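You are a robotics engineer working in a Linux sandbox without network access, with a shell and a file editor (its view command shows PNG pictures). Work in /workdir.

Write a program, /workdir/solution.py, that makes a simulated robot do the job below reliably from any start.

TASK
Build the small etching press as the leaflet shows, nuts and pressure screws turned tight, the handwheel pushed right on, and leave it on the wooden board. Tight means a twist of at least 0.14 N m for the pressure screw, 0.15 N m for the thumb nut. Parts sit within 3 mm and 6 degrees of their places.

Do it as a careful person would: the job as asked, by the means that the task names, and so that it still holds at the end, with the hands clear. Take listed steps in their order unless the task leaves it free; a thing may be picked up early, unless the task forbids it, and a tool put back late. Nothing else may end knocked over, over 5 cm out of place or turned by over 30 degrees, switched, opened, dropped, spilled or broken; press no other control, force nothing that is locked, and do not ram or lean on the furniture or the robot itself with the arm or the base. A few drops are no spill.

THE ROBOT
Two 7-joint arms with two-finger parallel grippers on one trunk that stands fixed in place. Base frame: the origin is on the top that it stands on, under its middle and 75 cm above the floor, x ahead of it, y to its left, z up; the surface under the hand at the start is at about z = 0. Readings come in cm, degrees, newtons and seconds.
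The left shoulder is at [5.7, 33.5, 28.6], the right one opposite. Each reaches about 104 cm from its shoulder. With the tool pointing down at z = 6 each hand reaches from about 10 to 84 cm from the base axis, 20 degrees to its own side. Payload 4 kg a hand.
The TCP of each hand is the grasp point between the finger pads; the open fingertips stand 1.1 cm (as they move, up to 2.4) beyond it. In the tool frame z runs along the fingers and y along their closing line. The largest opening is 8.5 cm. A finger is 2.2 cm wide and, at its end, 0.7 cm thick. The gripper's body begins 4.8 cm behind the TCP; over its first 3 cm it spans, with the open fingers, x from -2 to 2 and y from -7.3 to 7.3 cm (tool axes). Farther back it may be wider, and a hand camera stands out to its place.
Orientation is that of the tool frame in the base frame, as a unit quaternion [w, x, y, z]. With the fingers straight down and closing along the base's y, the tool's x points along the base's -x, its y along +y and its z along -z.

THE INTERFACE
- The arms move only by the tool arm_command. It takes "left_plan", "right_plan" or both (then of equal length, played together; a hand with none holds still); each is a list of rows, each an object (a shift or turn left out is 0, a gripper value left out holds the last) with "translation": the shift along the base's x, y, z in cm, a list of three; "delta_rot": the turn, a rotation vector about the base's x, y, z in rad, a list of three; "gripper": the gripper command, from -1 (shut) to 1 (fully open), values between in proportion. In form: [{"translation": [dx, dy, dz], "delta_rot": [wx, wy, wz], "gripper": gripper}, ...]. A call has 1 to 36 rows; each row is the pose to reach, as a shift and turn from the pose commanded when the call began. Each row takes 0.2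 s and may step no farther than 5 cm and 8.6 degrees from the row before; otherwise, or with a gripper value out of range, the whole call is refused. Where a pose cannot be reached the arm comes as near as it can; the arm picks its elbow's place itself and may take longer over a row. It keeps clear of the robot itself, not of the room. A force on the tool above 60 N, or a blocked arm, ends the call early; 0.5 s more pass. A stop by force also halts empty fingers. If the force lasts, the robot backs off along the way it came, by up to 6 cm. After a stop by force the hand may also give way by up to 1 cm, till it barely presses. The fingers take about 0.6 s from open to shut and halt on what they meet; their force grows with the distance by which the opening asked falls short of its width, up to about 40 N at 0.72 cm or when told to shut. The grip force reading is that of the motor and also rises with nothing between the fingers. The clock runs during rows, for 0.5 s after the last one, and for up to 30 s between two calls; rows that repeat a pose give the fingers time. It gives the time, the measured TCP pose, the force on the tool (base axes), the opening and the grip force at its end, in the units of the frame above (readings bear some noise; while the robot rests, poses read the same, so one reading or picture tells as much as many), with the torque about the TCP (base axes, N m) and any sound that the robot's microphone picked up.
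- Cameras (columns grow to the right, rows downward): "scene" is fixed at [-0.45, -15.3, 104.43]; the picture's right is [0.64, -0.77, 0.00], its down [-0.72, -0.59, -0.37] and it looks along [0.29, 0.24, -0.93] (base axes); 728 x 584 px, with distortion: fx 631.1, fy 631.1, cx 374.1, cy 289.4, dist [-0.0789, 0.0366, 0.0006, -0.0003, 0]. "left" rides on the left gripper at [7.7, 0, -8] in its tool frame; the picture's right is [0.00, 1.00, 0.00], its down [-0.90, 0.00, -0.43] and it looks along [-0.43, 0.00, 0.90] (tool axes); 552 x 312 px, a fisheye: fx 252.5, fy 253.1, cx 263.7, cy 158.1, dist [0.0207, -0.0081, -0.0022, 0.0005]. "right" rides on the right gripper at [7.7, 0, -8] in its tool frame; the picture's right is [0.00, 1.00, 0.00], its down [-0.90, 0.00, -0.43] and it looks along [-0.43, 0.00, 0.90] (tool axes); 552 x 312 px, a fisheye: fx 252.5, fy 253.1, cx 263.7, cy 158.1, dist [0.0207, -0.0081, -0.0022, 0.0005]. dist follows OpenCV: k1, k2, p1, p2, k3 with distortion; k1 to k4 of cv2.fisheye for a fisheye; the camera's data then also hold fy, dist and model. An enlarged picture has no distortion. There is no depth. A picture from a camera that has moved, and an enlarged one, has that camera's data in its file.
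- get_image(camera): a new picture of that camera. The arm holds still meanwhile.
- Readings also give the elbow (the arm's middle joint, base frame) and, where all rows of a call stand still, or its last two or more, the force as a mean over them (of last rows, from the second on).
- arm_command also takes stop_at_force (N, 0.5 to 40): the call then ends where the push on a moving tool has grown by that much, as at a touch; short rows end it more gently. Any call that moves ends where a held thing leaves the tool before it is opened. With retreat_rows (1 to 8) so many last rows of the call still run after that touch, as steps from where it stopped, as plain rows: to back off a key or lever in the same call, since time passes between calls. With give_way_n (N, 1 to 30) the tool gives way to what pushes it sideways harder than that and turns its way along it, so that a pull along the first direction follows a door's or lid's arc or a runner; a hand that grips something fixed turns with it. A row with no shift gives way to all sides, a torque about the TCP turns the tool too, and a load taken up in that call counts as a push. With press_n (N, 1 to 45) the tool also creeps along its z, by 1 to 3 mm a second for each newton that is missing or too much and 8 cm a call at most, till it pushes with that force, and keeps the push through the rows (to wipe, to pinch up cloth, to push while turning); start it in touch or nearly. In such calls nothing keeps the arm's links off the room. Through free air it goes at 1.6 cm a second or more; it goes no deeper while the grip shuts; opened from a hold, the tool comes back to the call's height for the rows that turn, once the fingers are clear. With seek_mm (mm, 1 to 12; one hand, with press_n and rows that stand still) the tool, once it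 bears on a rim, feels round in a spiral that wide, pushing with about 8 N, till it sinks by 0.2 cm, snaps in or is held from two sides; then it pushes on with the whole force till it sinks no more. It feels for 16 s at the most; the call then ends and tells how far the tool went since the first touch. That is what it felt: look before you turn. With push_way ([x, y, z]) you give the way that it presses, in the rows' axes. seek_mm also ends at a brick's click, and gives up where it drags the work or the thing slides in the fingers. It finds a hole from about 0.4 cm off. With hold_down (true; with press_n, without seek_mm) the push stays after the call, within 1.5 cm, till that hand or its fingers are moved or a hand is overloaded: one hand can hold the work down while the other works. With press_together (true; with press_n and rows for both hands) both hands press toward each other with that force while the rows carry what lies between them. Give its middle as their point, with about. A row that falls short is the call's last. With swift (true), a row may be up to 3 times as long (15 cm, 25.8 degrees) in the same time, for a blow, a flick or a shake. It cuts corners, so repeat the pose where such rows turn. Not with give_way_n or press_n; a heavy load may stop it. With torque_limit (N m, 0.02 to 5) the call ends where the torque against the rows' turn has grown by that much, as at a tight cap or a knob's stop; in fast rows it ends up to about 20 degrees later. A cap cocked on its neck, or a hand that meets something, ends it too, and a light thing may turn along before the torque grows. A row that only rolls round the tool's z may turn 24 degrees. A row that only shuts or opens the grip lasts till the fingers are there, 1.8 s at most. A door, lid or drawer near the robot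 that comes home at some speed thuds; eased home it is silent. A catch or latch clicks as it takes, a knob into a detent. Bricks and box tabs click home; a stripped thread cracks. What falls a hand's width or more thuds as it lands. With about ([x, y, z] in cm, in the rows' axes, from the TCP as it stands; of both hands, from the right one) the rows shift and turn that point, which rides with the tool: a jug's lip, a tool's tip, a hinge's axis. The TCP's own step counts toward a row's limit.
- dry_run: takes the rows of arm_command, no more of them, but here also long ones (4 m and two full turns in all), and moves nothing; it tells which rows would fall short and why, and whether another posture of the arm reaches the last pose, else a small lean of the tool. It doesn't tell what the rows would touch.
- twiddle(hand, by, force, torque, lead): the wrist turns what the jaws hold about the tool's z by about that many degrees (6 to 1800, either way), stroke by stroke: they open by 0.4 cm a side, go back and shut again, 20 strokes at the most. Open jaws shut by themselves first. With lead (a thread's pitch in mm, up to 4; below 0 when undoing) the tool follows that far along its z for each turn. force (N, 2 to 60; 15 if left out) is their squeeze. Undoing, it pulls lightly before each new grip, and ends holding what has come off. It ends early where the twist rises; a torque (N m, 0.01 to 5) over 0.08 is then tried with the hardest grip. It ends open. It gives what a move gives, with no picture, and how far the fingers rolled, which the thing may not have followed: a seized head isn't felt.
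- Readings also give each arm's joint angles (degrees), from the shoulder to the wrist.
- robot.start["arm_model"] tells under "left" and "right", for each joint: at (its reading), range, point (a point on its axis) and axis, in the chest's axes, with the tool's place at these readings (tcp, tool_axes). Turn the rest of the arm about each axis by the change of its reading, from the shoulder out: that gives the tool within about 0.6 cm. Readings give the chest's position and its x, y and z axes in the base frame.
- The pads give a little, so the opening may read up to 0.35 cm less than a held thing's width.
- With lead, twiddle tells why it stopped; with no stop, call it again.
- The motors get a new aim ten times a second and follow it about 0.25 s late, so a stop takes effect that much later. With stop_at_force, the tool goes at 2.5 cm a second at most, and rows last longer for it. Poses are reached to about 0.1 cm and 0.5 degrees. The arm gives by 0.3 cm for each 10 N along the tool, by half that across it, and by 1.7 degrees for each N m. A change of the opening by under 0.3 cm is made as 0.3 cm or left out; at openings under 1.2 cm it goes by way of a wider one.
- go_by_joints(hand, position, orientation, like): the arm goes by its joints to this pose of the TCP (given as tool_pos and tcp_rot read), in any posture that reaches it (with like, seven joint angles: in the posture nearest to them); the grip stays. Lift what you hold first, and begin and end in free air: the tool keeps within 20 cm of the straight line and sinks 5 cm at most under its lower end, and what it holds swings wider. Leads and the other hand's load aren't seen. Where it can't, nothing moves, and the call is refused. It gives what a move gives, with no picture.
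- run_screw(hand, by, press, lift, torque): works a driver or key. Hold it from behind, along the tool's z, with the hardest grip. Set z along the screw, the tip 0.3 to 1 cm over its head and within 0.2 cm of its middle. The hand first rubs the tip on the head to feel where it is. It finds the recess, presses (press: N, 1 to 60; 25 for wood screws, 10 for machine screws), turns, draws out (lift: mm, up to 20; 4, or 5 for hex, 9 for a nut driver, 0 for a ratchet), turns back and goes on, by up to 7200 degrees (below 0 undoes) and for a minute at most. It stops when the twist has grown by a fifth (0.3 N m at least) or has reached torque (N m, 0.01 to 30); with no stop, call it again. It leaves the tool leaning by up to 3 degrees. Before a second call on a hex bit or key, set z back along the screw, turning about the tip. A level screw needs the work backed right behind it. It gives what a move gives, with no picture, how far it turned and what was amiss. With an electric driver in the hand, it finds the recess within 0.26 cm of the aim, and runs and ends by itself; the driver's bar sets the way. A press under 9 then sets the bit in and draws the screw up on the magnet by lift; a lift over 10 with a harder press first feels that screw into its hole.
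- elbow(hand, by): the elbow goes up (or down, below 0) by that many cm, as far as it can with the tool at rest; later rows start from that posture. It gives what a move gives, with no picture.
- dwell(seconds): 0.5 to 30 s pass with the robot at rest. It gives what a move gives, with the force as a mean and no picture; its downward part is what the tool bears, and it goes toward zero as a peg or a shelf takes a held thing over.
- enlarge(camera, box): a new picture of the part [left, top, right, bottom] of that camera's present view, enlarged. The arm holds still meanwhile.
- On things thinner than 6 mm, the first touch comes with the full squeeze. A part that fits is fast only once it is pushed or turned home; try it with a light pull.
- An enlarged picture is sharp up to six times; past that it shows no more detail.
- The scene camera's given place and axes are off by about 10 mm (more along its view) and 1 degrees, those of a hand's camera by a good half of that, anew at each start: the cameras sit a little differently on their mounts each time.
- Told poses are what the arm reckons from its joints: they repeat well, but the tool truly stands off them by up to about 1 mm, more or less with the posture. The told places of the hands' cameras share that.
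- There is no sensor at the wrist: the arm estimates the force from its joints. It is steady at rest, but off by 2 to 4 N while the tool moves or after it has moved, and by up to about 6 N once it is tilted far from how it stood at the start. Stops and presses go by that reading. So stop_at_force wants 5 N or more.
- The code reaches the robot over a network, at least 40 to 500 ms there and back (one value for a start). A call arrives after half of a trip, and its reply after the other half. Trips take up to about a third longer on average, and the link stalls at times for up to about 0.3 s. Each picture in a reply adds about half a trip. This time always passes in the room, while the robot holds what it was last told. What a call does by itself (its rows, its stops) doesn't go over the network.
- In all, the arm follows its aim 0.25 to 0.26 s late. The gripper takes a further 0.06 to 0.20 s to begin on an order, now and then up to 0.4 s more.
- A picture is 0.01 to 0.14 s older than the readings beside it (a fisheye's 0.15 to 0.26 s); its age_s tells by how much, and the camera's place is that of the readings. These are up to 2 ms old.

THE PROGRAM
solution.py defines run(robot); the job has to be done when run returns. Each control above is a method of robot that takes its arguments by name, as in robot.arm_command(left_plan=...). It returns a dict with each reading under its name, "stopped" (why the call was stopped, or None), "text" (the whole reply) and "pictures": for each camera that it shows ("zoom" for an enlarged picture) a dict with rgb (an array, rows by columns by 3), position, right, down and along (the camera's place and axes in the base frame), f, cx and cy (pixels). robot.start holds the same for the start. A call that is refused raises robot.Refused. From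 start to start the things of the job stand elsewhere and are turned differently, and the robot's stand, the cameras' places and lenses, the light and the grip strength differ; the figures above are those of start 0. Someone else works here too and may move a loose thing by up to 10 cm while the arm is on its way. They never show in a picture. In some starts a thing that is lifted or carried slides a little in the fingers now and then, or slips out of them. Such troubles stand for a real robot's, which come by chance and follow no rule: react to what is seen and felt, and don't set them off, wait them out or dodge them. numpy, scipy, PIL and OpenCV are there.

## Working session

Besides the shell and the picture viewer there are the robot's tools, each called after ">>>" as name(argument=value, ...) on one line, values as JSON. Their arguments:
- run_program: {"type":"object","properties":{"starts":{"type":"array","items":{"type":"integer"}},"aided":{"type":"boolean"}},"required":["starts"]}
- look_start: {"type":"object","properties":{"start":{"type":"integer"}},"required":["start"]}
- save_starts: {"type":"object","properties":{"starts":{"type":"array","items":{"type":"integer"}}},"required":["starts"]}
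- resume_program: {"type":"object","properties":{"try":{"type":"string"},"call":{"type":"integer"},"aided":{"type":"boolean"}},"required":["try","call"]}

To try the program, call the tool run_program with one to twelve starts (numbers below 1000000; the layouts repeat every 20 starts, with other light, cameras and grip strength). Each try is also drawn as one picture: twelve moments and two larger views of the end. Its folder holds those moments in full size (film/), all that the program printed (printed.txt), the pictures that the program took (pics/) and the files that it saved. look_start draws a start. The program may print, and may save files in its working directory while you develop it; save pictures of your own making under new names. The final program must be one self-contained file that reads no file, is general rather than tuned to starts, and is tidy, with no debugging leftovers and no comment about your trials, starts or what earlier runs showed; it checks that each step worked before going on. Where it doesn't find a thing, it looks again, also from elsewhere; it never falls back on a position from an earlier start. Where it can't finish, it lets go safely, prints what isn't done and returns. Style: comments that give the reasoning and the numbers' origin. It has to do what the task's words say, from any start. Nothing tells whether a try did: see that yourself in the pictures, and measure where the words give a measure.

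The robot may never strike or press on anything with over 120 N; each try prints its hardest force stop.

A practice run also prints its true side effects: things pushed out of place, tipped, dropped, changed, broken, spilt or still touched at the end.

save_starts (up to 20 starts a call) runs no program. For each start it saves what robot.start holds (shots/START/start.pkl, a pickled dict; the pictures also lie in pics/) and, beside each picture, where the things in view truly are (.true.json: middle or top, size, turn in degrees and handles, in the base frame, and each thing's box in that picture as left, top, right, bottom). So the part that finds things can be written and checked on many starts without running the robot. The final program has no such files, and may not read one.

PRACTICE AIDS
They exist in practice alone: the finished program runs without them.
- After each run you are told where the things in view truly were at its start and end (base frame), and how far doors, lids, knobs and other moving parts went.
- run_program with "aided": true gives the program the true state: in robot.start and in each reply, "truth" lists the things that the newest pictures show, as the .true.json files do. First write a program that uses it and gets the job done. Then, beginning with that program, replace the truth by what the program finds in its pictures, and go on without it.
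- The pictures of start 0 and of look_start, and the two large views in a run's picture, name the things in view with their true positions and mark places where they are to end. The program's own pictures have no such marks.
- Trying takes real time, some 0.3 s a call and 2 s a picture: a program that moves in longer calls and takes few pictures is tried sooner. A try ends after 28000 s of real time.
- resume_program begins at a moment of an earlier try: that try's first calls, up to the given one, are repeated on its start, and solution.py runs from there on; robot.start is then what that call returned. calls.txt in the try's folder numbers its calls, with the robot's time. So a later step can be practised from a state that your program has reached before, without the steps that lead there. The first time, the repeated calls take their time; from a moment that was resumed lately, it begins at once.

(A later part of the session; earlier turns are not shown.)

```bash
cd /workdir && ls && ls src dev && wc -l src/* dev/*.py && cat dev/build.sh
```

```text
__pycache__
dev
pics
runs
shots
solution.py
src
src_014
src_016
start0
dev:
b_shape_old.py
build.sh
dimfit.py
env.py
fit2.py
fit_frame.py
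fit_frame2.py
fit_off.py
fit_parts.py
fit_parts2.py
fit_parts3.py
lg.sh
log.py
mont.py
rough.py
sub.py
t_cal.py
t_cal2.py
t_detour.py
t_plan.py
util.py
x_1.py
x_2.py
x_3.py
x_4.py
x_5.py
x_6.py
x_7.py
x_8.py
x_9.py
x_lib.py
x_survey.py

src:
a_base.py
b_shape.py
c_kit.py
d_vision.py
e_arm.py
e_kinds.py
f_bench.py
g_job.py
    73 src/a_base.py
   106 src/b_shape.py
    81 src/c_kit.py
   169 src/d_vision.py
   188 src/e_arm.py
    91 src/e_kinds.py
   377 src/f_bench.py
   544 src/g_job.py
    95 dev/b_shape_old.py
    60 dev/dimfit.py
    14 dev/env.py
    17 dev/fit2.py
    26 dev/fit_frame.py
     7 dev/fit_frame2.py
     6 dev/fit_off.py
    43 dev/fit_parts.py
    17 dev/fit_parts2.py
    25 dev/fit_parts3.py
    92 dev/log.py
    13 dev/mont.py
    29 dev/rough.py
     3 dev/sub.py
    29 dev/t_cal.py
    24 dev/t_cal2.py
    23 dev/t_detour.py
    31 dev/t_plan.py
    55 dev/util.py
    13 dev/x_1.py
    14 dev/x_2.py
     5 dev/x_3.py
    24 dev/x_4.py
    51 dev/x_5.py
    64 dev/x_6.py
    23 dev/x_7.py
    56 dev/x_8.py
    27 dev/x_9.py
    60 dev/x_lib.py
    13 dev/x_survey.py
  2588 total
#!/bin/bash
# usage: dev/build.sh [extra dev file ...]; with no argument the final program
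cd /workdir
if [ $# -eq 0 ]; then cat src/[a-z]_*.py > solution.py; else cat src/[a-y]_*.py "$@" > solution.py; fi
python3 -m py_compile solution.py && wc -l solution.py
```

```bash
cd /workdir && cat src/a_base.py src/b_shape.py src/c_kit.py
```

```text
import contextlib
import functools
import itertools
import math

import cv2
import numpy as np
from scipy.optimize import least_squares
from scipy.spatial import ConvexHull
from scipy.spatial.transform import Rotation


# ----------------------------------------------------------------------------------------------
# Poses: 4 x 4 matrices, lengths in cm, angles in degrees
# ----------------------------------------------------------------------------------------------

def shift(x=0.0, y=0.0, z=0.0):
    pose = np.eye(4)
    pose[:3, 3] = x, y, z
    return pose


def turn(x=0.0, y=0.0, z=0.0):
    """The pose that turns by this rotation vector."""
    pose = np.eye(4)
    pose[:3, :3] = cv2.Rodrigues(np.radians([float(x), float(y), float(z)]))[0]
    return pose


def pose_from(position, axes):
    """The pose with these x, y and z axes; they are told rounded, so they are squared up."""
    pose = shift(*position)
    pose[:3, :3] = Rotation.from_matrix(np.transpose(axes)).as_matrix()
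    return pose


def inv(pose):
    back = np.eye(4)
    back[:3, :3] = pose[:3, :3].T
    back[:3, 3] = -pose[:3, :3].T @ pose[:3, 3]
    return back


def apply(pose, points):
    return np.asarray(points, float) @ pose[:3, :3].T + pose[:3, 3]


def nudged(pose, by):
    """The pose shifted by by[:3] and turned by by[3:], both in its own axes."""
    return pose @ shift(*by[:3]) @ turn(*by[3:6])


def turn_of(pose):
    return np.degrees(Rotation.from_matrix(pose[:3, :3]).as_rotvec())


def yaw_of(pose):
    return math.degrees(math.atan2(pose[1, 0], pose[0, 0]))


def tilt_of(pose):
    """By how many degrees the pose tips the vertical."""
    return math.degrees(math.acos(np.clip(pose[2, 2], -1, 1)))


def wrap(angle, period=360.0):
    return (angle + period / 2) % period - period / 2


def norm(vector):
    return float(np.linalg.norm(vector))


# ----------------------------------------------------------------------------------------------
# Shapes: unions of convex solids, with the edges that a camera can see on them
# ----------------------------------------------------------------------------------------------

def box(xs, ys, zs):
    return np.array(list(itertools.product(xs, ys, zs)), float)


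def rounded(xs, ys, zs, radius):
    """A box with its edges rounded off, in facets of 30 degrees."""
    corners = box(xs, ys, zs)
    arc = [(math.cos(a), math.sin(a), 0) for a in np.radians([0, 30, 60])]
    ways = np.vstack([np.roll(arc, k, axis=1) for k in range(3)])
    outward = np.sign(corners - corners.mean(axis=0))
    return (corners[:, None] + outward[:, None] * radius * (ways - 1)).reshape(-1, 3)


def slab(xs, outline):
    """A convex outline of (y, z) corners, drawn out along x."""
    return np.array([(x, y, z) for x in xs for y, z in outline], float)


def lathe(profile, axis=2, at=(0, 0, 0), sides=32):
    """A convex body of revolution from (place along the axis, radius) pairs."""
    angles = np.arange(sides) * 2 * np.pi / sides
    points = np.array([(r * np.cos(a), r * np.sin(a), h) for h, r in profile for a in angles])
    return np.roll(points, axis + 1, axis=1) + at


def mirrored(solids, *axes):
    for axis in axes:
        solids = solids + [solid * np.where(np.arange(3) == axis, -1, 1) for solid in solids]
    return solids


class Bulk:
    """A union of convex solids, each given by its corners."""

    def __init__(self, solids):
        self.hulls = [ConvexHull(solid) for solid in solids]
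        self.corners = np.vstack(solids)
        planes = [np.unique(hull.equations.round(5) + 0.0, axis=0) for hull in self.hulls]
        self.planes = np.vstack(planes)
        self.firsts = np.cumsum([0] + [len(p) for p in planes[:-1]])

    def distance(self, points):
        """How far the points lie outside (never too much; below 0 inside)."""
        heights = points @ self.planes[:, :3].T + self.planes[:, 3]
        return np.maximum.reduceat(heights, self.firsts, axis=1).min(axis=1)

    def hides(self, points, eye):
        """Which points lie behind the bulk as seen from the eye; its outer 0.012 don't count."""
        here = (points @ self.planes[:, :3].T + self.planes[:, 3] + 0.012).astype(np.float32)
        there = (self.planes[:, :3] @ eye + self.planes[:, 3] + 0.012).astype(np.float32)
        cross = here / np.where(abs(here - there) < 1e-6, np.float32(1e-6), here - there)
        enter = np.maximum.reduceat(np.where(here > 0, np.where(there > 0, 2, cross), 0),
                                    self.firsts, axis=1)
        leave = np.minimum.reduceat(np.where(there > 0, cross, 1), self.firsts, axis=1)
        return (enter < leave).any(axis=1)


class Shape(Bulk):
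    """A bulk with points along its edges. Loops are the rims of holes; blunt solids show no edge."""

    def __init__(self, colour, solids, loops=(), blunt=(), step=0.15):
        super().__init__([*solids, *blunt])
        self.colour = colour
        low, high = self.corners.min(axis=0), self.corners.max(axis=0)
        self.bounds = box(*zip(low, high))
        spots = np.random.default_rng(0).uniform(low, high, (2000, 3))
        self.inner = spots[self.distance(spots) < -0.03][:150]
        edges = [(a, b, np.zeros((2, 3))) for loop in loops for a, b in zip(loop, np.roll(loop, 1, 0))]
        for hull in self.hulls[:len(solids)]:
            for face, others in enumerate(hull.neighbors):
                for k, other in enumerate(others):
                    normals = hull.equations[[face, other], :3]
                    if other > face and normals[0] @ normals[1] < 0.9999:
                        edges.append((*hull.points[np.delete(hull.simplices[face], k)], normals))
        dots = [(a + (b - a) * (k + 0.5) / count, (b - a) / norm(b - a), normals)
                for a, b, normals in edges for count in [max(1, round(norm(b - a) / step))]
                for k in range(count)]
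        self.points, self.ways, self.faces = (np.array(column) for column in zip(*dots))
        # Facets that meet at under 35 degrees stand for a round face: only its outline shows.
        self.round = (self.faces[:, 0] * self.faces[:, 1]).sum(1) > math.cos(math.radians(35))
        self.real = self._on_crease()
        self.radius = np.linalg.norm(self.corners, axis=1).max()

    def _on_crease(self):
        """False on seams: there half or all of a small ring round the edge is inside the shape."""
        first = np.cross(self.ways, [0.31, 0.53, 0.79])
        first /= np.linalg.norm(first, axis=1, keepdims=True)
        second = np.cross(self.ways, first)
        inside = sum(self.distance(self.points + 0.01 * (np.cos(a) * first + np.sin(a) * second))
                     < 1e-4 for a in np.arange(24) * np.pi / 12)
        is_loop = ~self.faces.any(axis=(1, 2))
        return is_loop | np.where(self.round, inside < 14, (abs(inside - 12) > 1) & (inside < 23))

    def seen_from(self, eye, most=None):
        """The numbers of the edge points that show, thinned out to about so many."""
        facing = np.einsum('nij,nj->ni', self.faces, eye - self.points)
        shown = np.flatnonzero(self.real & (~self.round | (facing[:, 0] * facing[:, 1] < 0)))
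        if most and len(shown) > 2 * most:
            shown = shown[np.linspace(0, len(shown) - 1, 2 * most).astype(int)]
        return shown[~self.hides(self.points[shown], eye)]


# ----------------------------------------------------------------------------------------------
# The kit, measured in enlarged pictures. Each part has the axes that it has in the built press:
# x along the rollers, y along the bed, z up
# ----------------------------------------------------------------------------------------------

BOARD = 0.9  # the board's top over the table


def rim(radius, at, axis=2, sides=24):
    return lathe([(0, radius)], axis, at, sides)


def frame_shape():
    """A base with two cheeks; each has a slot for the blocks, two notches and two studs."""
    cheek = [slab((5.0, 6.0), outline) for outline in (
        [(0, .8), (1.22, .8), (1.22, 1.4), (0, 1.4)],
        [(1.22, .8), (3.6, .8), (3.6, 7.8), (1.42, 7.8), (1.22, 7.5)],
        [(3.6, .8), (4.6, .8), (4.6, 4.6), (3.6, 5.8)],
        [(4.6, .8), (5.87, .8), (5.87, 4.1), (5.6, 4.6), (4.6, 4.6)],
        [(5.87, .8), (6.53, .8), (6.53, 2.9), (5.87, 2.9)],
        [(6.53, .8), (8.4, .8), (7.6, 4.6), (6.8, 4.6), (6.53, 4.1)])]
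    stud = lathe([(7.8, .3), (9.55, .3), (9.7, .2)], at=(5.5, 2.7, 0), sides=16)
    return Shape('green', mirrored(cheek + [stud], 0, 1), blunt=[box((-6.6, 6.6), (-9, 9), (0, .8))])


def block_shape():
    """About its middle, with the seat for the journal upward; the flanges straddle the cheek."""
    web = [slab((-.825, .825), outline) for outline in (
        [(0, -.8), (.29, -.8), (.29, -.1), (0, -.1)],
        [(.29, -.8), (.513, -.8), (.513, .11), (.29, -.1)],
        [(.513, -.8), (1.08, -.8), (1.2, -.6), (1.2, .6), (1.08, .8), (.79, .8), (.513, .4)])]
    flange = slab((.525, .825), [(.95, -.8), (1.4, -.8), (1.6, -.6), (1.6, .6), (1.4, .8), (.95, .8)])
    return Shape('brass', mirrored(mirrored(web, 1) + mirrored([flange], 0, 1)), step=0.06)


def roller_shape(radius, journal, reach, *more):
    barrel = lathe([(-4.6, radius - .09), (-4.51, radius), (4.51, radius), (4.6, radius - .09)], 0)
    return Shape('steel', [barrel, lathe([(-reach, journal), (reach, journal)], 0, sides=24), *more], step=0.1)


def wheel_shape():
    """A rim in 36 pieces with its outer edges rounded, six spokes and a hub with a hexagonal hole."""
    section = [(.6, 3.11), (.6, 3.87), (.583, 3.935), (.535, 3.983), (.47, 4.0)]
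    piece = [(side * x, r * math.cos(a), r * math.sin(a)) for x, r in section for side in (-1, 1)
             for a in np.radians([0, 10])]
    spoke = lathe([(1.0, .335), (3.2, .335)], 1, sides=12)
    return Shape('red', [lathe([(-.9, 1.1), (.9, 1.1)], 0, sides=24)]
                 + [apply(turn(x=a), piece) for a in range(0, 360, 10)]
                 + [apply(turn(x=a), spoke) for a in range(0, 360, 60)],
                 loops=[rim(.515, (x, 0, 0), 0, 6) for x in (-.9, .9)], step=0.12)


PLANK = Shape('brown', [box((-14.45, 14.45), (-38.9, 38.9), (-BOARD, 0))], step=0.6)
FRAME = frame_shape()
BLOCK = block_shape()
LOWER_ROLLER = roller_shape(1.4, .5, 6.4)
GUIDE_ROLLER = roller_shape(.8, .3, 6.0)
HEX_END = Shape('steel', [lathe([(-9.2, .326), (-8.8, .5), (-6.8, .5)], 0, sides=6)], step=0.04)
UPPER_ROLLER = roller_shape(1.8, .5, 6.8, HEX_END.corners)
BED = Shape('brown', [rounded((-4.88, 4.88), (-8.96, 8.96), (0, .6), .07)]
            + mirrored([rounded((-2.46, 2.46), (7.81, 8.96), (.4, 2.17), .11)], 1))
BRIDGE = Shape('green', [box((-.9, .9), (-3.7, 3.7), (-.4, .4))],
               loops=[rim(r, (0, y, z)) for r, y in ((.356, -2.7), (.437, 0), (.356, 2.7))
                      for z in (-.4, .4)], step=0.08)
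NUT = Shape('brass', [lathe([(.4, 1.05), (1.3, 1.05)], sides=12), lathe([(0, .7), (.4, .7)], sides=24)],
            loops=[rim(.33, (0, 0, z)) for z in (0, 1.3)], step=0.06)
SCREW = Shape('black', [lathe([(0, .4), (3.53, .4)], sides=24), lathe([(3.53, 1.5), (4.52, 1.5)], sides=12)],
              blunt=[lathe([(4.52, 1.3), (4.7, .5)], sides=12)], step=0.08)
WHEEL = wheel_shape()


def holder_shape(*solids):
    """The wooden holders in which parts are laid out are only kept clear of, so they are rough."""
    return Shape('brown', mirrored([box(*spans) for spans in solids], 0, 1), step=0.3)


def cradle_shape(radius):
    return holder_shape([(3, 3.6), (0, radius + .45), (0, .65)],
                        [(3, 3.6), (radius + .1, radius + .45), (0, .7 + radius)])
```

```bash
cd /workdir && cat src/d_vision.py src/e_arm.py src/e_kinds.py
```

```text
# ----------------------------------------------------------------------------------------------
# Vision: a shape is found and measured by laying its edges on those of a picture
# ----------------------------------------------------------------------------------------------

def camera_pose(data):
    return pose_from(data['position'], [data['right'], data['down'], data['along']])


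def tinted(image, colour):
    """Which pixels have this colour. Ratios of the channels don't change with the light;
    the wood lies at about 0.17 (red over green) and 0.26 (green over blue), the cloth near it."""
    red, green, blue = np.moveaxis(np.log(image + 8), -1, 0)
    warm, yellow, bright = red - green, green - blue, image.max(axis=-1)
    grey = (abs(warm) < 0.11) & (abs(yellow) < 0.11)
    return {'brass': (yellow > 0.58) | (bright > 245) & (warm < 0.1) & (image[..., 1] > 240),
            'steel': grey & (bright > 90),
            'black': grey & (bright < 150) | (bright < 45),
            'brown': (warm > yellow + 0.08) & (warm < 0.75),
            'red': warm > yellow + 0.5,
            'green': warm < -0.1}[colour]


class Picture:
    """An enlarged (so undistorted) picture from a hand's camera."""

    def __init__(self, data, pose):
        self.pose = pose
        self.focal = data['f']
        self.centre = np.array([data['cx'], data['cy']])
        self.image = cv2.GaussianBlur(data['rgb'].astype(np.float32), (0, 0), 0.9)
        self.size = np.array(self.image.shape[1::-1])

    def pixels(self, in_camera):
        return self.centre + self.focal * in_camera[..., :2] / np.maximum(in_camera[..., 2:], 0.1)

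    def project(self, points):
        return self.pixels(apply(inv(self.pose), points))

    def on_level(self, pixels, level):
        """Where the rays through these pixels meet a level."""
        rays = np.insert((np.asarray(pixels, float) - self.centre) / self.focal, 2, 1, axis=-1)
        rays = rays @ self.pose[:3, :3].T
        return self.pose[:3, 3] + rays * (level - self.pose[2, 3]) / rays[..., 2:]

    def covers(self, pixels, margin=5):
        return ((pixels > margin) & (pixels < self.size - margin)).all(axis=-1)

    def sample(self, pixels):
        return cv2.remap(self.image, pixels.astype(np.float32), None, cv2.INTER_LINEAR,
                         borderMode=cv2.BORDER_REPLICATE)

    def nearest_edges(self, pixels, along, reach):
        """Across each model edge: how many pixels off the picture's edge lies, and its weight."""
        across = along[:, ::-1] * (-1, 1)
        step = max(0.5, reach / 20)
        steps = np.arange(-reach - 2 * step, reach + 2.01 * step, step)
        line = pixels[:, None] + steps[None, :, None] * across[:, None]
        colours = sum(self.sample(line + k * along[:, None]) for k in (-2, 0, 2)) / 3
        slope = np.linalg.norm(colours[:, 2:] - colours[:, :-2], axis=2) / (2 * step)
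        before, here, after = slope[:, :-2], slope[:, 1:-1], slope[:, 2:]
        # Past 12 levels a pixel an edge is beyond doubt, so from there on nearness decides.
        merit = ((here >= after) & (here > before)) * np.minimum(here, 12 + 0.1 * here)
        merit = merit * np.exp(-(steps[2:-2] / reach) ** 2)
        best = np.arange(len(pixels)), merit.argmax(axis=1)
        bend = np.minimum(before[best] - 2 * here[best] + after[best], -1e-6)
        offset = steps[2:-2][best[1]] + step * 0.5 * (before[best] - after[best]) / bend
        # Grain and soft shadows stay under about 2.5 levels a pixel.
        weight = np.clip((here[best] - 2.5) / 6, 0, 1) * (merit[best] > 0)
        return across, np.where(weight > 0, offset, 0), weight


def edges_in(picture, shape, in_camera, screens, most):
    """The shape's edge points that the picture shows: points, pixels and directions."""
    eye = inv(in_camera)[:3, 3]
    shown = shape.seen_from(eye, most)
    for screen, screen_pose in screens:
        to_screen = inv(screen_pose) @ picture.pose @ in_camera
        shown = shown[~screen.hides(apply(to_screen, shape.points[shown]), apply(to_screen, eye))]
    points = shape.points[shown]
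    seen = apply(in_camera, points)
    pixels = picture.pixels(seen)
    along = picture.pixels(apply(in_camera, points + 0.01 * shape.ways[shown])) - pixels
    length = np.linalg.norm(along, axis=1)
    # An edge seen end on has no direction in the picture.
    keep = picture.covers(pixels) & (length > 0.002 * picture.focal / np.maximum(seen[:, 2], 0.1))
    return points[keep], pixels[keep], along[keep] / length[keep, None]


def adjust(shape, picture, in_camera, spread, reach, screens):
    """Robust least squares for the unknowns x of in_camera(x), the shape's pose in the camera.

    spread says how far each unknown may be expected from 0, and reach how many pixels the edges
    may be off at first. Gives x and the share of the edge points that then match.
    """
    spread = np.asarray(spread, float)
    x = np.zeros(len(spread))
    for reach in [r for r in reach * 0.6 ** np.arange(8) if r > 3.2] + [3, 2.5, 2.5]:
        points, pixels, along = edges_in(picture, shape, in_camera(x), screens, 500)
        if len(points) < 12:
            return x, 0.0
        across, offset, weight = picture.nearest_edges(pixels, along, reach)
        moved = [picture.pixels(apply(in_camera(x + 1e-3 * unit), points)) - pixels
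                 for unit in np.eye(len(x))]
        slope = 1e3 * (np.array(moved) * across).sum(axis=2).T
        step = np.zeros(len(x))
        for _ in range(6):
            # Neighbouring points share their errors, so four of them count as one.
            trust = weight / (1 + ((slope @ step - offset) / (reach / 3)) ** 2) / 4
            firmness = slope.T @ (slope * trust[:, None]) + np.diag(spread ** -2)
            step = np.linalg.solve(firmness, slope.T @ (trust * offset) - x / spread ** 2)
        x = x + step
    # The shapes are true to about 0.02 cm, which in a close picture is more than a pixel.
    near = max(1.2, 0.025 * picture.focal / norm(in_camera(x)[:3, 3]))
    return x, float(np.mean(np.minimum(1, 2 * weight) * (abs(slope @ step - offset) < near)))


def plan_view(picture, colour, level, centre, half, cell):
    """A level square as the picture shows it: its edges, with doubled angles so that they have
    no sign, and where it has the colour."""
    line = np.arange(-round(half / cell), round(half / cell) + 1) * cell
    xs, ys = np.meshgrid(centre[0] + line, centre[1] + line)
    pixels = picture.project(np.dstack([xs, ys, np.full_like(xs, level)]))
    image = cv2.GaussianBlur(picture.sample(pixels), (0, 0), 0.6)
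    gx, gy = (cv2.Sobel(image, cv2.CV_32F, *way, scale=1 / 8) for way in ((1, 0), (0, 1)))
    field = np.dstack([(gx * gx - gy * gy).sum(2), 2 * (gx * gy).sum(2)])
    # Saturating at about 7 levels a cell makes faint and glaring edges count alike.
    field /= np.linalg.norm(field, axis=2, keepdims=True) + 7 ** 2
    field = np.dstack([field, tinted(image, colour)])
    return np.float32(field * picture.covers(pixels, 2)[..., None])


def scan(picture, shape, stances, middle, half, cell, keep=3):
    """The likeliest poses within a square, best first. A stance is a pose at x = y = 0."""
    span, pad = math.ceil(half / cell), math.ceil(1.5 * shape.radius / cell) + 2
    eye, middle = picture.pose[:3, 3], np.array(middle[:2])
    level = apply(stances[0], shape.inner)[:, 2].mean()
    field = plan_view(picture, shape.colour, level, middle, (span + pad) * cell, cell)
    if field[..., 2].sum() * cell ** 2 < 0.5:
        return []

    def flat(points):
        rays = apply(pose, points) - eye
        return (eye[:2] + rays[:, :2] * (level - eye[2]) / rays[:, 2:] - middle) / cell

    scores = []
    for stance in stances:
        pose = shift(*middle) @ stance
        shown = shape.seen_from(apply(inv(pose), eye), 120)
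        spots = flat(np.vstack([shape.points[shown], shape.inner]))
        ways = flat(shape.points[shown] + 0.01 * shape.ways[shown]) - spots[:len(shown)]
        angle = 2 * np.arctan2(ways[:, 1], ways[:, 0])
        # The edges make up two thirds of the score and the colour one third.
        weights = np.vstack([np.c_[-np.cos(angle), -np.sin(angle), 0 * angle] / len(angle),
                             np.tile([0, 0, 0.5 / len(shape.inner)], (len(shape.inner), 1))])
        cells = np.clip(np.round(spots).astype(int) + pad, 0, 2 * pad)
        low, high = cells.min(axis=0), cells.max(axis=0)
        stencil = np.zeros((*(high - low + 1)[::-1], 3), np.float32)
        np.add.at(stencil, tuple((cells - low).T[::-1]), weights)
        part = field[low[1]:high[1] + 2 * span + 1, low[0]:high[0] + 2 * span + 1]
        scores.append(cv2.matchTemplate(np.ascontiguousarray(part), stencil, cv2.TM_CCORR))
    best, which = np.max(scores, axis=0), np.argmax(scores, axis=0)
    apart = 2 * round(0.4 / cell) + 1
    peaks = np.argwhere(best >= cv2.dilate(best, np.ones((apart, apart))))
    peaks = peaks[np.argsort(-best[tuple(peaks.T)])[:keep]]
    return [(float(best[row, column]),
             shift(*middle + (np.array([column, row]) - span) * cell) @ stances[which[row, column]])
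            for row, column in peaks]


# ----------------------------------------------------------------------------------------------
# An arm: its kinematics, its gripper's bulk, its moves and its camera
# ----------------------------------------------------------------------------------------------

DOWN = turn(y=180)  # fingers down, closing along y, with the camera on the side of -x
WIDEST = 8.5
MOST_LEAN = 56  # degrees: two such leans more than tip a part onto its next side


def tool_pose(x, y, z, yaw=0.0):
    return shift(x, y, z) @ turn(z=yaw) @ DOWN


def lean_of(tool):
    return tilt_of(tool @ DOWN)


def tip_depth(opening):
    """The fingertips beyond the TCP: they swing on 5.75 cm links, and stand at 1.1 when open."""
    return 1.1 + math.sqrt(5.75 ** 2 - (opening / 2 - 0.55) ** 2) - 4.4


def finger_solids(opening):
    half, tip = opening / 2, tip_depth(opening)
    pad = box((-1.1, 1.1), (half, half + .7), (tip - 3.75, tip))
    backing = slab((-.7, .7), [(half + .7, tip - .1), (half + 1.4, tip - .8),
                               (half + 1.4, tip - 3.75), (half + .7, tip - 3.75)])
    links = slab((-1.95, 1.95), [(half + .1, tip - 3.9), (half + 1.5, tip - 3.75), (half + 3.1, tip - 5),
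                                 (half + 3.1, tip - 6.5), (3.5, -9), (.7, -7)])
    return mirrored([pad, backing, links], 1)


@functools.cache
def hand_shape(opening):
    """The fingers, the gripper's body, the wrist, the camera and the sensor head on the wrist."""
    return Shape('black', finger_solids(opening) + [
        box((-2, 2), (-3.7, 3.7), (-7.8, -4.8)), lathe([(-7.8, 3.8), (-14, 3.8)], sides=12),
        lathe([(-14, 4.7), (-33, 4.7)], sides=12), box((3, 9.4), (-1.8, 1.8), (-10, -6.4)),
        box((3, 7.6), (-4.5, 4.5), (-19, -15))], step=1.0)


class Mishap(Exception):
    """A part has slipped or a move went wrong; the step is begun again."""


class Arm:
    def __init__(self, robot, side):
        self.robot, self.side = robot, side
        self.holding = 0.0  # the width of the part in the fingers
        self.note(robot.start)
        self.lens = robot.start['pictures'][side]
        self.mount = inv(self.pose) @ camera_pose(self.lens)
        model = robot.start['arm_model'][side]
        chest = pose_from(robot.start['chest position'], robot.start['chest axes'])
        self.pivots = apply(chest, model['point'])
        self.axes = np.array(model['axis']) @ chest[:3, :3].T
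        self.home = chest @ pose_from(model['tcp'], model['tool_axes'])
        self.home_joints, self.limits = np.array(model['at']), np.array(model['range'])
        self.shoulder = self.pivots[1]

    def note(self, reply):
        def read(name):
            return np.array(reply[f'{self.side}_{name}'], float)

        self.pose = shift(*read('tool_pos'))
        self.pose[:3, :3] = Rotation.from_quat(np.roll(read('tcp_rot'), -1)).as_matrix()
        self.joints, self.force = read('joint angles'), read('force')
        self.opening = float(read('opening'))
        self.reply = reply
        if self.opening < self.holding - 0.35:
            self.holding = 0.0
            raise Mishap('a part slipped')
        return reply

    # Kinematics

    def forward(self, joints):
        """The tool's pose, and how it shifts (cm) and turns (rad) per rad of each joint."""
        moved, pivots, axes = np.eye(4), [], []
        for pivot, axis, angle in zip(self.pivots, self.axes, joints - self.home_joints):
            pivots.append(apply(moved, pivot))
            axes.append(moved[:3, :3] @ axis)
            moved = moved @ shift(*pivot) @ turn(*axis * angle) @ shift(*-pivot)
        pose = moved @ self.home
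        return pose, np.hstack([np.cross(axes, pose[:3, 3] - np.array(pivots)), axes]).T

    def solve(self, pose):
        """The joints for a pose with the elbow straight up (joint 3 at 0), or None."""
        wrist = apply(pose, (0, 0, -31)) - self.shoulder
        # An upper arm of 42 and a forearm of 31.4 cm, folded by 143 to 16 degrees, span this.
        span = norm(wrist)
        if not 25.4 < span < 72.7:
            return None
        bend = 180 - math.degrees(math.acos((42 ** 2 + 31.4 ** 2 - span ** 2) / (2 * 42 * 31.4)))
        lift = math.degrees(math.acos(wrist[2] / span) - math.asin(31.4 * math.sin(math.radians(bend)) / span))
        heading = math.degrees(math.atan2(wrist[1], wrist[0]))
        joints = np.array([heading * np.sign(self.axes[0, 2]), lift, 0, bend, 0, 180 - lift - bend, 0])
        joints[6] = turn_of(inv(self.forward(joints)[0]) @ pose)[2] * np.sign(self.axes[6] @ self.home[:3, 2])
        for _ in range(25):
            reached, slopes = self.forward(joints)
            miss = np.r_[pose[:3, 3] - reached[:3, 3], np.radians(turn_of(pose @ inv(reached)))]
            if norm(miss[:3]) < 0.02 and norm(miss[3:]) < 0.001:
                joints = wrap(joints)
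                spare = np.minimum(joints - self.limits[:, 0], self.limits[:, 1] - joints)
                return joints if spare.min() > 1.5 and spare[6] > 8 else None
            slopes[:, 2] = 0
            step = np.degrees(np.linalg.lstsq(slopes, miss, rcond=None)[0])
            joints = joints + step / max(1, abs(step).max() / 20)
        return None

    # Moves

    def off(self, goal):
        """How far the tool is from a pose, with 3 degrees counting as 1 cm."""
        return norm((self.pose - goal)[:3, 3]) + norm(turn_of(inv(goal) @ self.pose)) / 3

    def rows_to(self, goal, step, spin=0.0):
        """Rows along the straight line; spin says which way round the vertical the tool goes."""
        way = goal[:3, 3] - self.pose[:3, 3]
        rest = turn_of(turn(z=-spin) @ goal @ inv(self.pose))
        count = max(1, math.ceil(norm(way) / step), math.ceil((abs(spin) + norm(rest)) / 8))
        return [{'translation': list(way * part),
                 'delta_rot': list(np.radians(turn_of(turn(z=spin * part) @ turn(*rest * part))))}
                for part in np.arange(1, count + 1) / count]

    def play(self, rows, opening=None, **options):
        if opening is not None:
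            rows = [{**row, 'gripper': min(1.0, 2 * opening / WIDEST - 1)} for row in rows]
        return self.note(self.robot.arm_command(**{f'{self.side}_plan': rows}, **options))

    def move(self, goal, opening=None, step=3.0, spin=0.0, **options):
        """Gives why the move was stopped, or None."""
        rows = self.rows_to(goal, step, spin)
        while len(rows) > 35:
            stopped = self.play(rows[:35], opening, **options)['stopped']
            if stopped:
                return stopped
            spin *= 1 - 35 / len(rows)
            rows = self.rows_to(goal, step, spin)
        return self.play(rows + rows[-1:], opening, **options)['stopped']

    def settle(self, goal, within, way=(0, 0, 1)):
        """The joints stick by about 0.05 cm, so the last bit across the way is asked for again.
        Whether the tool got near the pose at all."""
        for _ in range(3):
            stopped, miss = self.move(goal), (self.pose - goal)[:3, 3]
            if stopped or norm(np.cross(miss, way)) < within and norm(miss) < 0.12:
                break
        return not stopped and self.off(goal) < 0.7

    def grip(self, opening):
        self.holding = 0.0
        self.play([{}] * 3, opening)
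        return self.opening

    def twiddle(self, by, pitch, torque):
        """Gives how many degrees the fingers rolled, and whether they ended at that twist.
        They squeeze all they can: a light grip slips before the twist is felt to rise."""
        self.holding = 0.0
        reply = self.note(self.robot.twiddle(hand=self.side, by=by, force=60, torque=torque, lead=pitch))
        return abs(reply['fingers rolled']), 'torque asked for' in reply['text']

    def go_by_joints(self, pose, joints):
        """Whether the robot found a way."""
        quaternion = np.roll(Rotation.from_matrix(pose[:3, :3]).as_quat(), 1)
        try:
            self.note(self.robot.go_by_joints(hand=self.side, position=list(pose[:3, 3]),
                                              orientation=list(quaternion), like=list(joints)))
        except self.robot.Refused:
            return False
        return True

    # The camera

    def look(self, points):
        """An enlarged picture that takes in these points. The fisheye is nearly equidistant."""
        rays = apply(inv(self.pose @ self.mount), points)
        off = np.hypot(rays[:, :1], rays[:, 1:2]) + 1e-9
        pixels = self.lens['f'] * np.arctan2(off, rays[:, 2:]) * rays[:, :2] / off
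        pixels += self.lens['cx'], self.lens['cy']
        size = np.array(self.lens['rgb'].shape[1::-1])
        corners = np.clip(pixels.min(0), 0, size - 30), np.clip(pixels.max(0), 30, size)
        reply = self.robot.enlarge(camera=self.side, box=[int(v) for v in np.ravel(corners)])
        picture = Picture(reply['pictures']['zoom'], self.pose @ self.mount)
        picture.tool, picture.fingers = self.pose, Bulk(finger_solids(self.opening))
        return picture


# ----------------------------------------------------------------------------------------------
# How each kind of part lies about and is gripped
# ----------------------------------------------------------------------------------------------

class Grip:
    """The tool's pose on a part: closing along the part's y turned by yaw, leaning about that line,
    with the fingertips so far past a point. The pads meet the part a little above their tips."""

    def __init__(self, width, point, yaw=0.0, lean=0.0, roll=0.0, past=0.0):
        self.width, self.lean, self.past = width, lean, past
        self.pose = (turn(x=roll) @ shift(*point) @ turn(z=yaw) @ turn(y=lean)
                     @ shift(z=tip_depth(width) - past) @ DOWN)


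def pinches(width, point, yaw):
    """Grips from all round, for a part that has fallen over. At a lean of 45 degrees the corner
    of a fingertip stands 0.8 below its middle, so the tips can't always pass the point."""
    return [Grip(width, point, yaw + flip, lean, past=past)
            for past in (0.4, 0.1, -0.15) for flip in (0, 180) for lean in range(0, 360, 5)]


def turns(axis, step, *others):
    rounds = [turn(**{axis: angle}) for angle in range(0, 360, step)]
    return rounds + [other @ pose for other in others for pose in rounds]


class Kind:
    """turns leave the part the same. It lies on a bare top in one of the attitudes; it is laid out
    in its holder, so high above the board, or else in one of the first two."""

    def __init__(self, name, shape, count, turns, grips, attitudes, pinches=(), holder=None, height=0.0):
        self.name, self.shape, self.count, self.turns = name, shape, count, turns
        self.grips, self.pinches, self.holder = grips, pinches or grips, holder
        self.rests = [shift(z=-apply(pose, shape.corners)[:, 2].min()) @ pose for pose in attitudes]
        self.stowed = [shift(z=height)] if holder else self.rests[:2]

    def askew(self, pose, other):
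        """By how many degrees one pose has to be tipped to stand like the other."""
        return min(tilt_of(pose @ each @ inv(other)) for each in self.turns)

    def stances(self, rest, level, cell):
        """So many that the rim moves by about three cells from one to the next."""
        period = next(angle for angle in (30, 60, 180, 360) if any(
            np.allclose(turn(z=angle) @ rest, rest @ each, atol=1e-4) for each in self.turns))
        count = math.ceil(math.radians(period) * self.shape.radius / (3.2 * cell))
        return [shift(z=level) @ turn(z=k * period / count) @ rest for k in range(count)]


UPRIGHT, HALF_ROUND, UPSIDE_DOWN = np.eye(4), turn(z=180), turn(y=180)


def roller_kind(name, shape, count, radius, *flips):
    """The fingertips reach 0.6 or more below the axis."""
    grips = [Grip(2 * radius, (0, 0, -min(1.0, radius - 0.2)), yaw) for yaw in (0, 180)]
    return Kind(name, shape, count, turns('x', 10, *flips), grips, [UPRIGHT],
                holder=cradle_shape(radius), height=radius + 0.7)


# Larger things come first: they are the surer finds and rule out false ones in their place.
KINDS = {kind.name: kind for kind in [
    Kind('bed', BED, 1, turns('z', 180), [Grip(1.2, (0, 8.4, .6), yaw) for yaw in (0, 180)], [UPRIGHT],
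         holder=holder_shape([(0, 4), (4.6, 5.4), (0, 1.15)]), height=1.2),
    roller_kind('upper roller', UPPER_ROLLER, 1, 1.8),
    roller_kind('lower roller', LOWER_ROLLER, 1, 1.4, HALF_ROUND),
    roller_kind('guide roller', GUIDE_ROLLER, 2, .8, HALF_ROUND),
    Kind('handwheel', WHEEL, 1, turns('x', 60, HALF_ROUND),
         [Grip(8.0, (-.4, 0, -.6), 180, roll=roll) for roll in range(-30, 30, 10)],
         [UPRIGHT, turn(x=30), turn(y=90)], pinches(8.0, (0, 0, 0), 0),
         holder_shape([(.7, 1.3), (0, 3), (0, 2.2)]), 4.0),
    Kind('bridge', BRIDGE, 2, turns('z', 180, UPSIDE_DOWN), [Grip(7.4, (0, 0, -.3))], [UPRIGHT, turn(y=90)],
         pinches(7.4, (0, 0, 0), 0) + pinches(1.8, (0, 0, 0), 90),
         holder_shape([(0, 1.3), (1.15, 1.65), (0, .65)], [(1, 1.3), (1.15, 1.65), (0, 1.1)]), 1.1),
    # Lying, a screw rests on its knob alone or on its knob and its tip.
    Kind('pressure screw', SCREW, 2, turns('z', 30), [Grip(2.9, (0, 0, 3.5), 15)],
         [turn(x=tilt) @ turn(z=15) for tilt in (73.5, 90)], pinches(2.9, (0, 0, 4.0), 15),
         holder_shape([(.5, 1), (0, .5), (0, 2)], [(0, .75), (.5, 1), (0, 2)]), 0.0),
    Kind('bearing block', BLOCK, 4, turns('z', 180),
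         [Grip(1.65, (0, 0, -.55 + .02 * abs(lean)), 90, lean) for lean in (0, -10, 10, -20, 20)],
         [UPRIGHT, UPSIDE_DOWN, turn(y=90), turn(x=90)], pinches(1.65, (0, 0, 0), 90) + pinches(3.2, (0, 0, 0), 0)),
    Kind('thumb nut', NUT, 4, turns('z', 30), [Grip(2.03, (0, 0, .35), 15)],
         [UPRIGHT, UPSIDE_DOWN, turn(x=90) @ turn(z=15)], pinches(2.03, (0, 0, .8), 15))]}

# An upper block is held by its top 0.65 only, since the roller's barrel stands right beside it.
TOP_GRIP = Grip(1.65, (0, 0, -.15), 90, 180)


class Part:
    def __init__(self, kind, pose):
        self.kind, self.shape, self.pose = kind, kind.shape, pose
```

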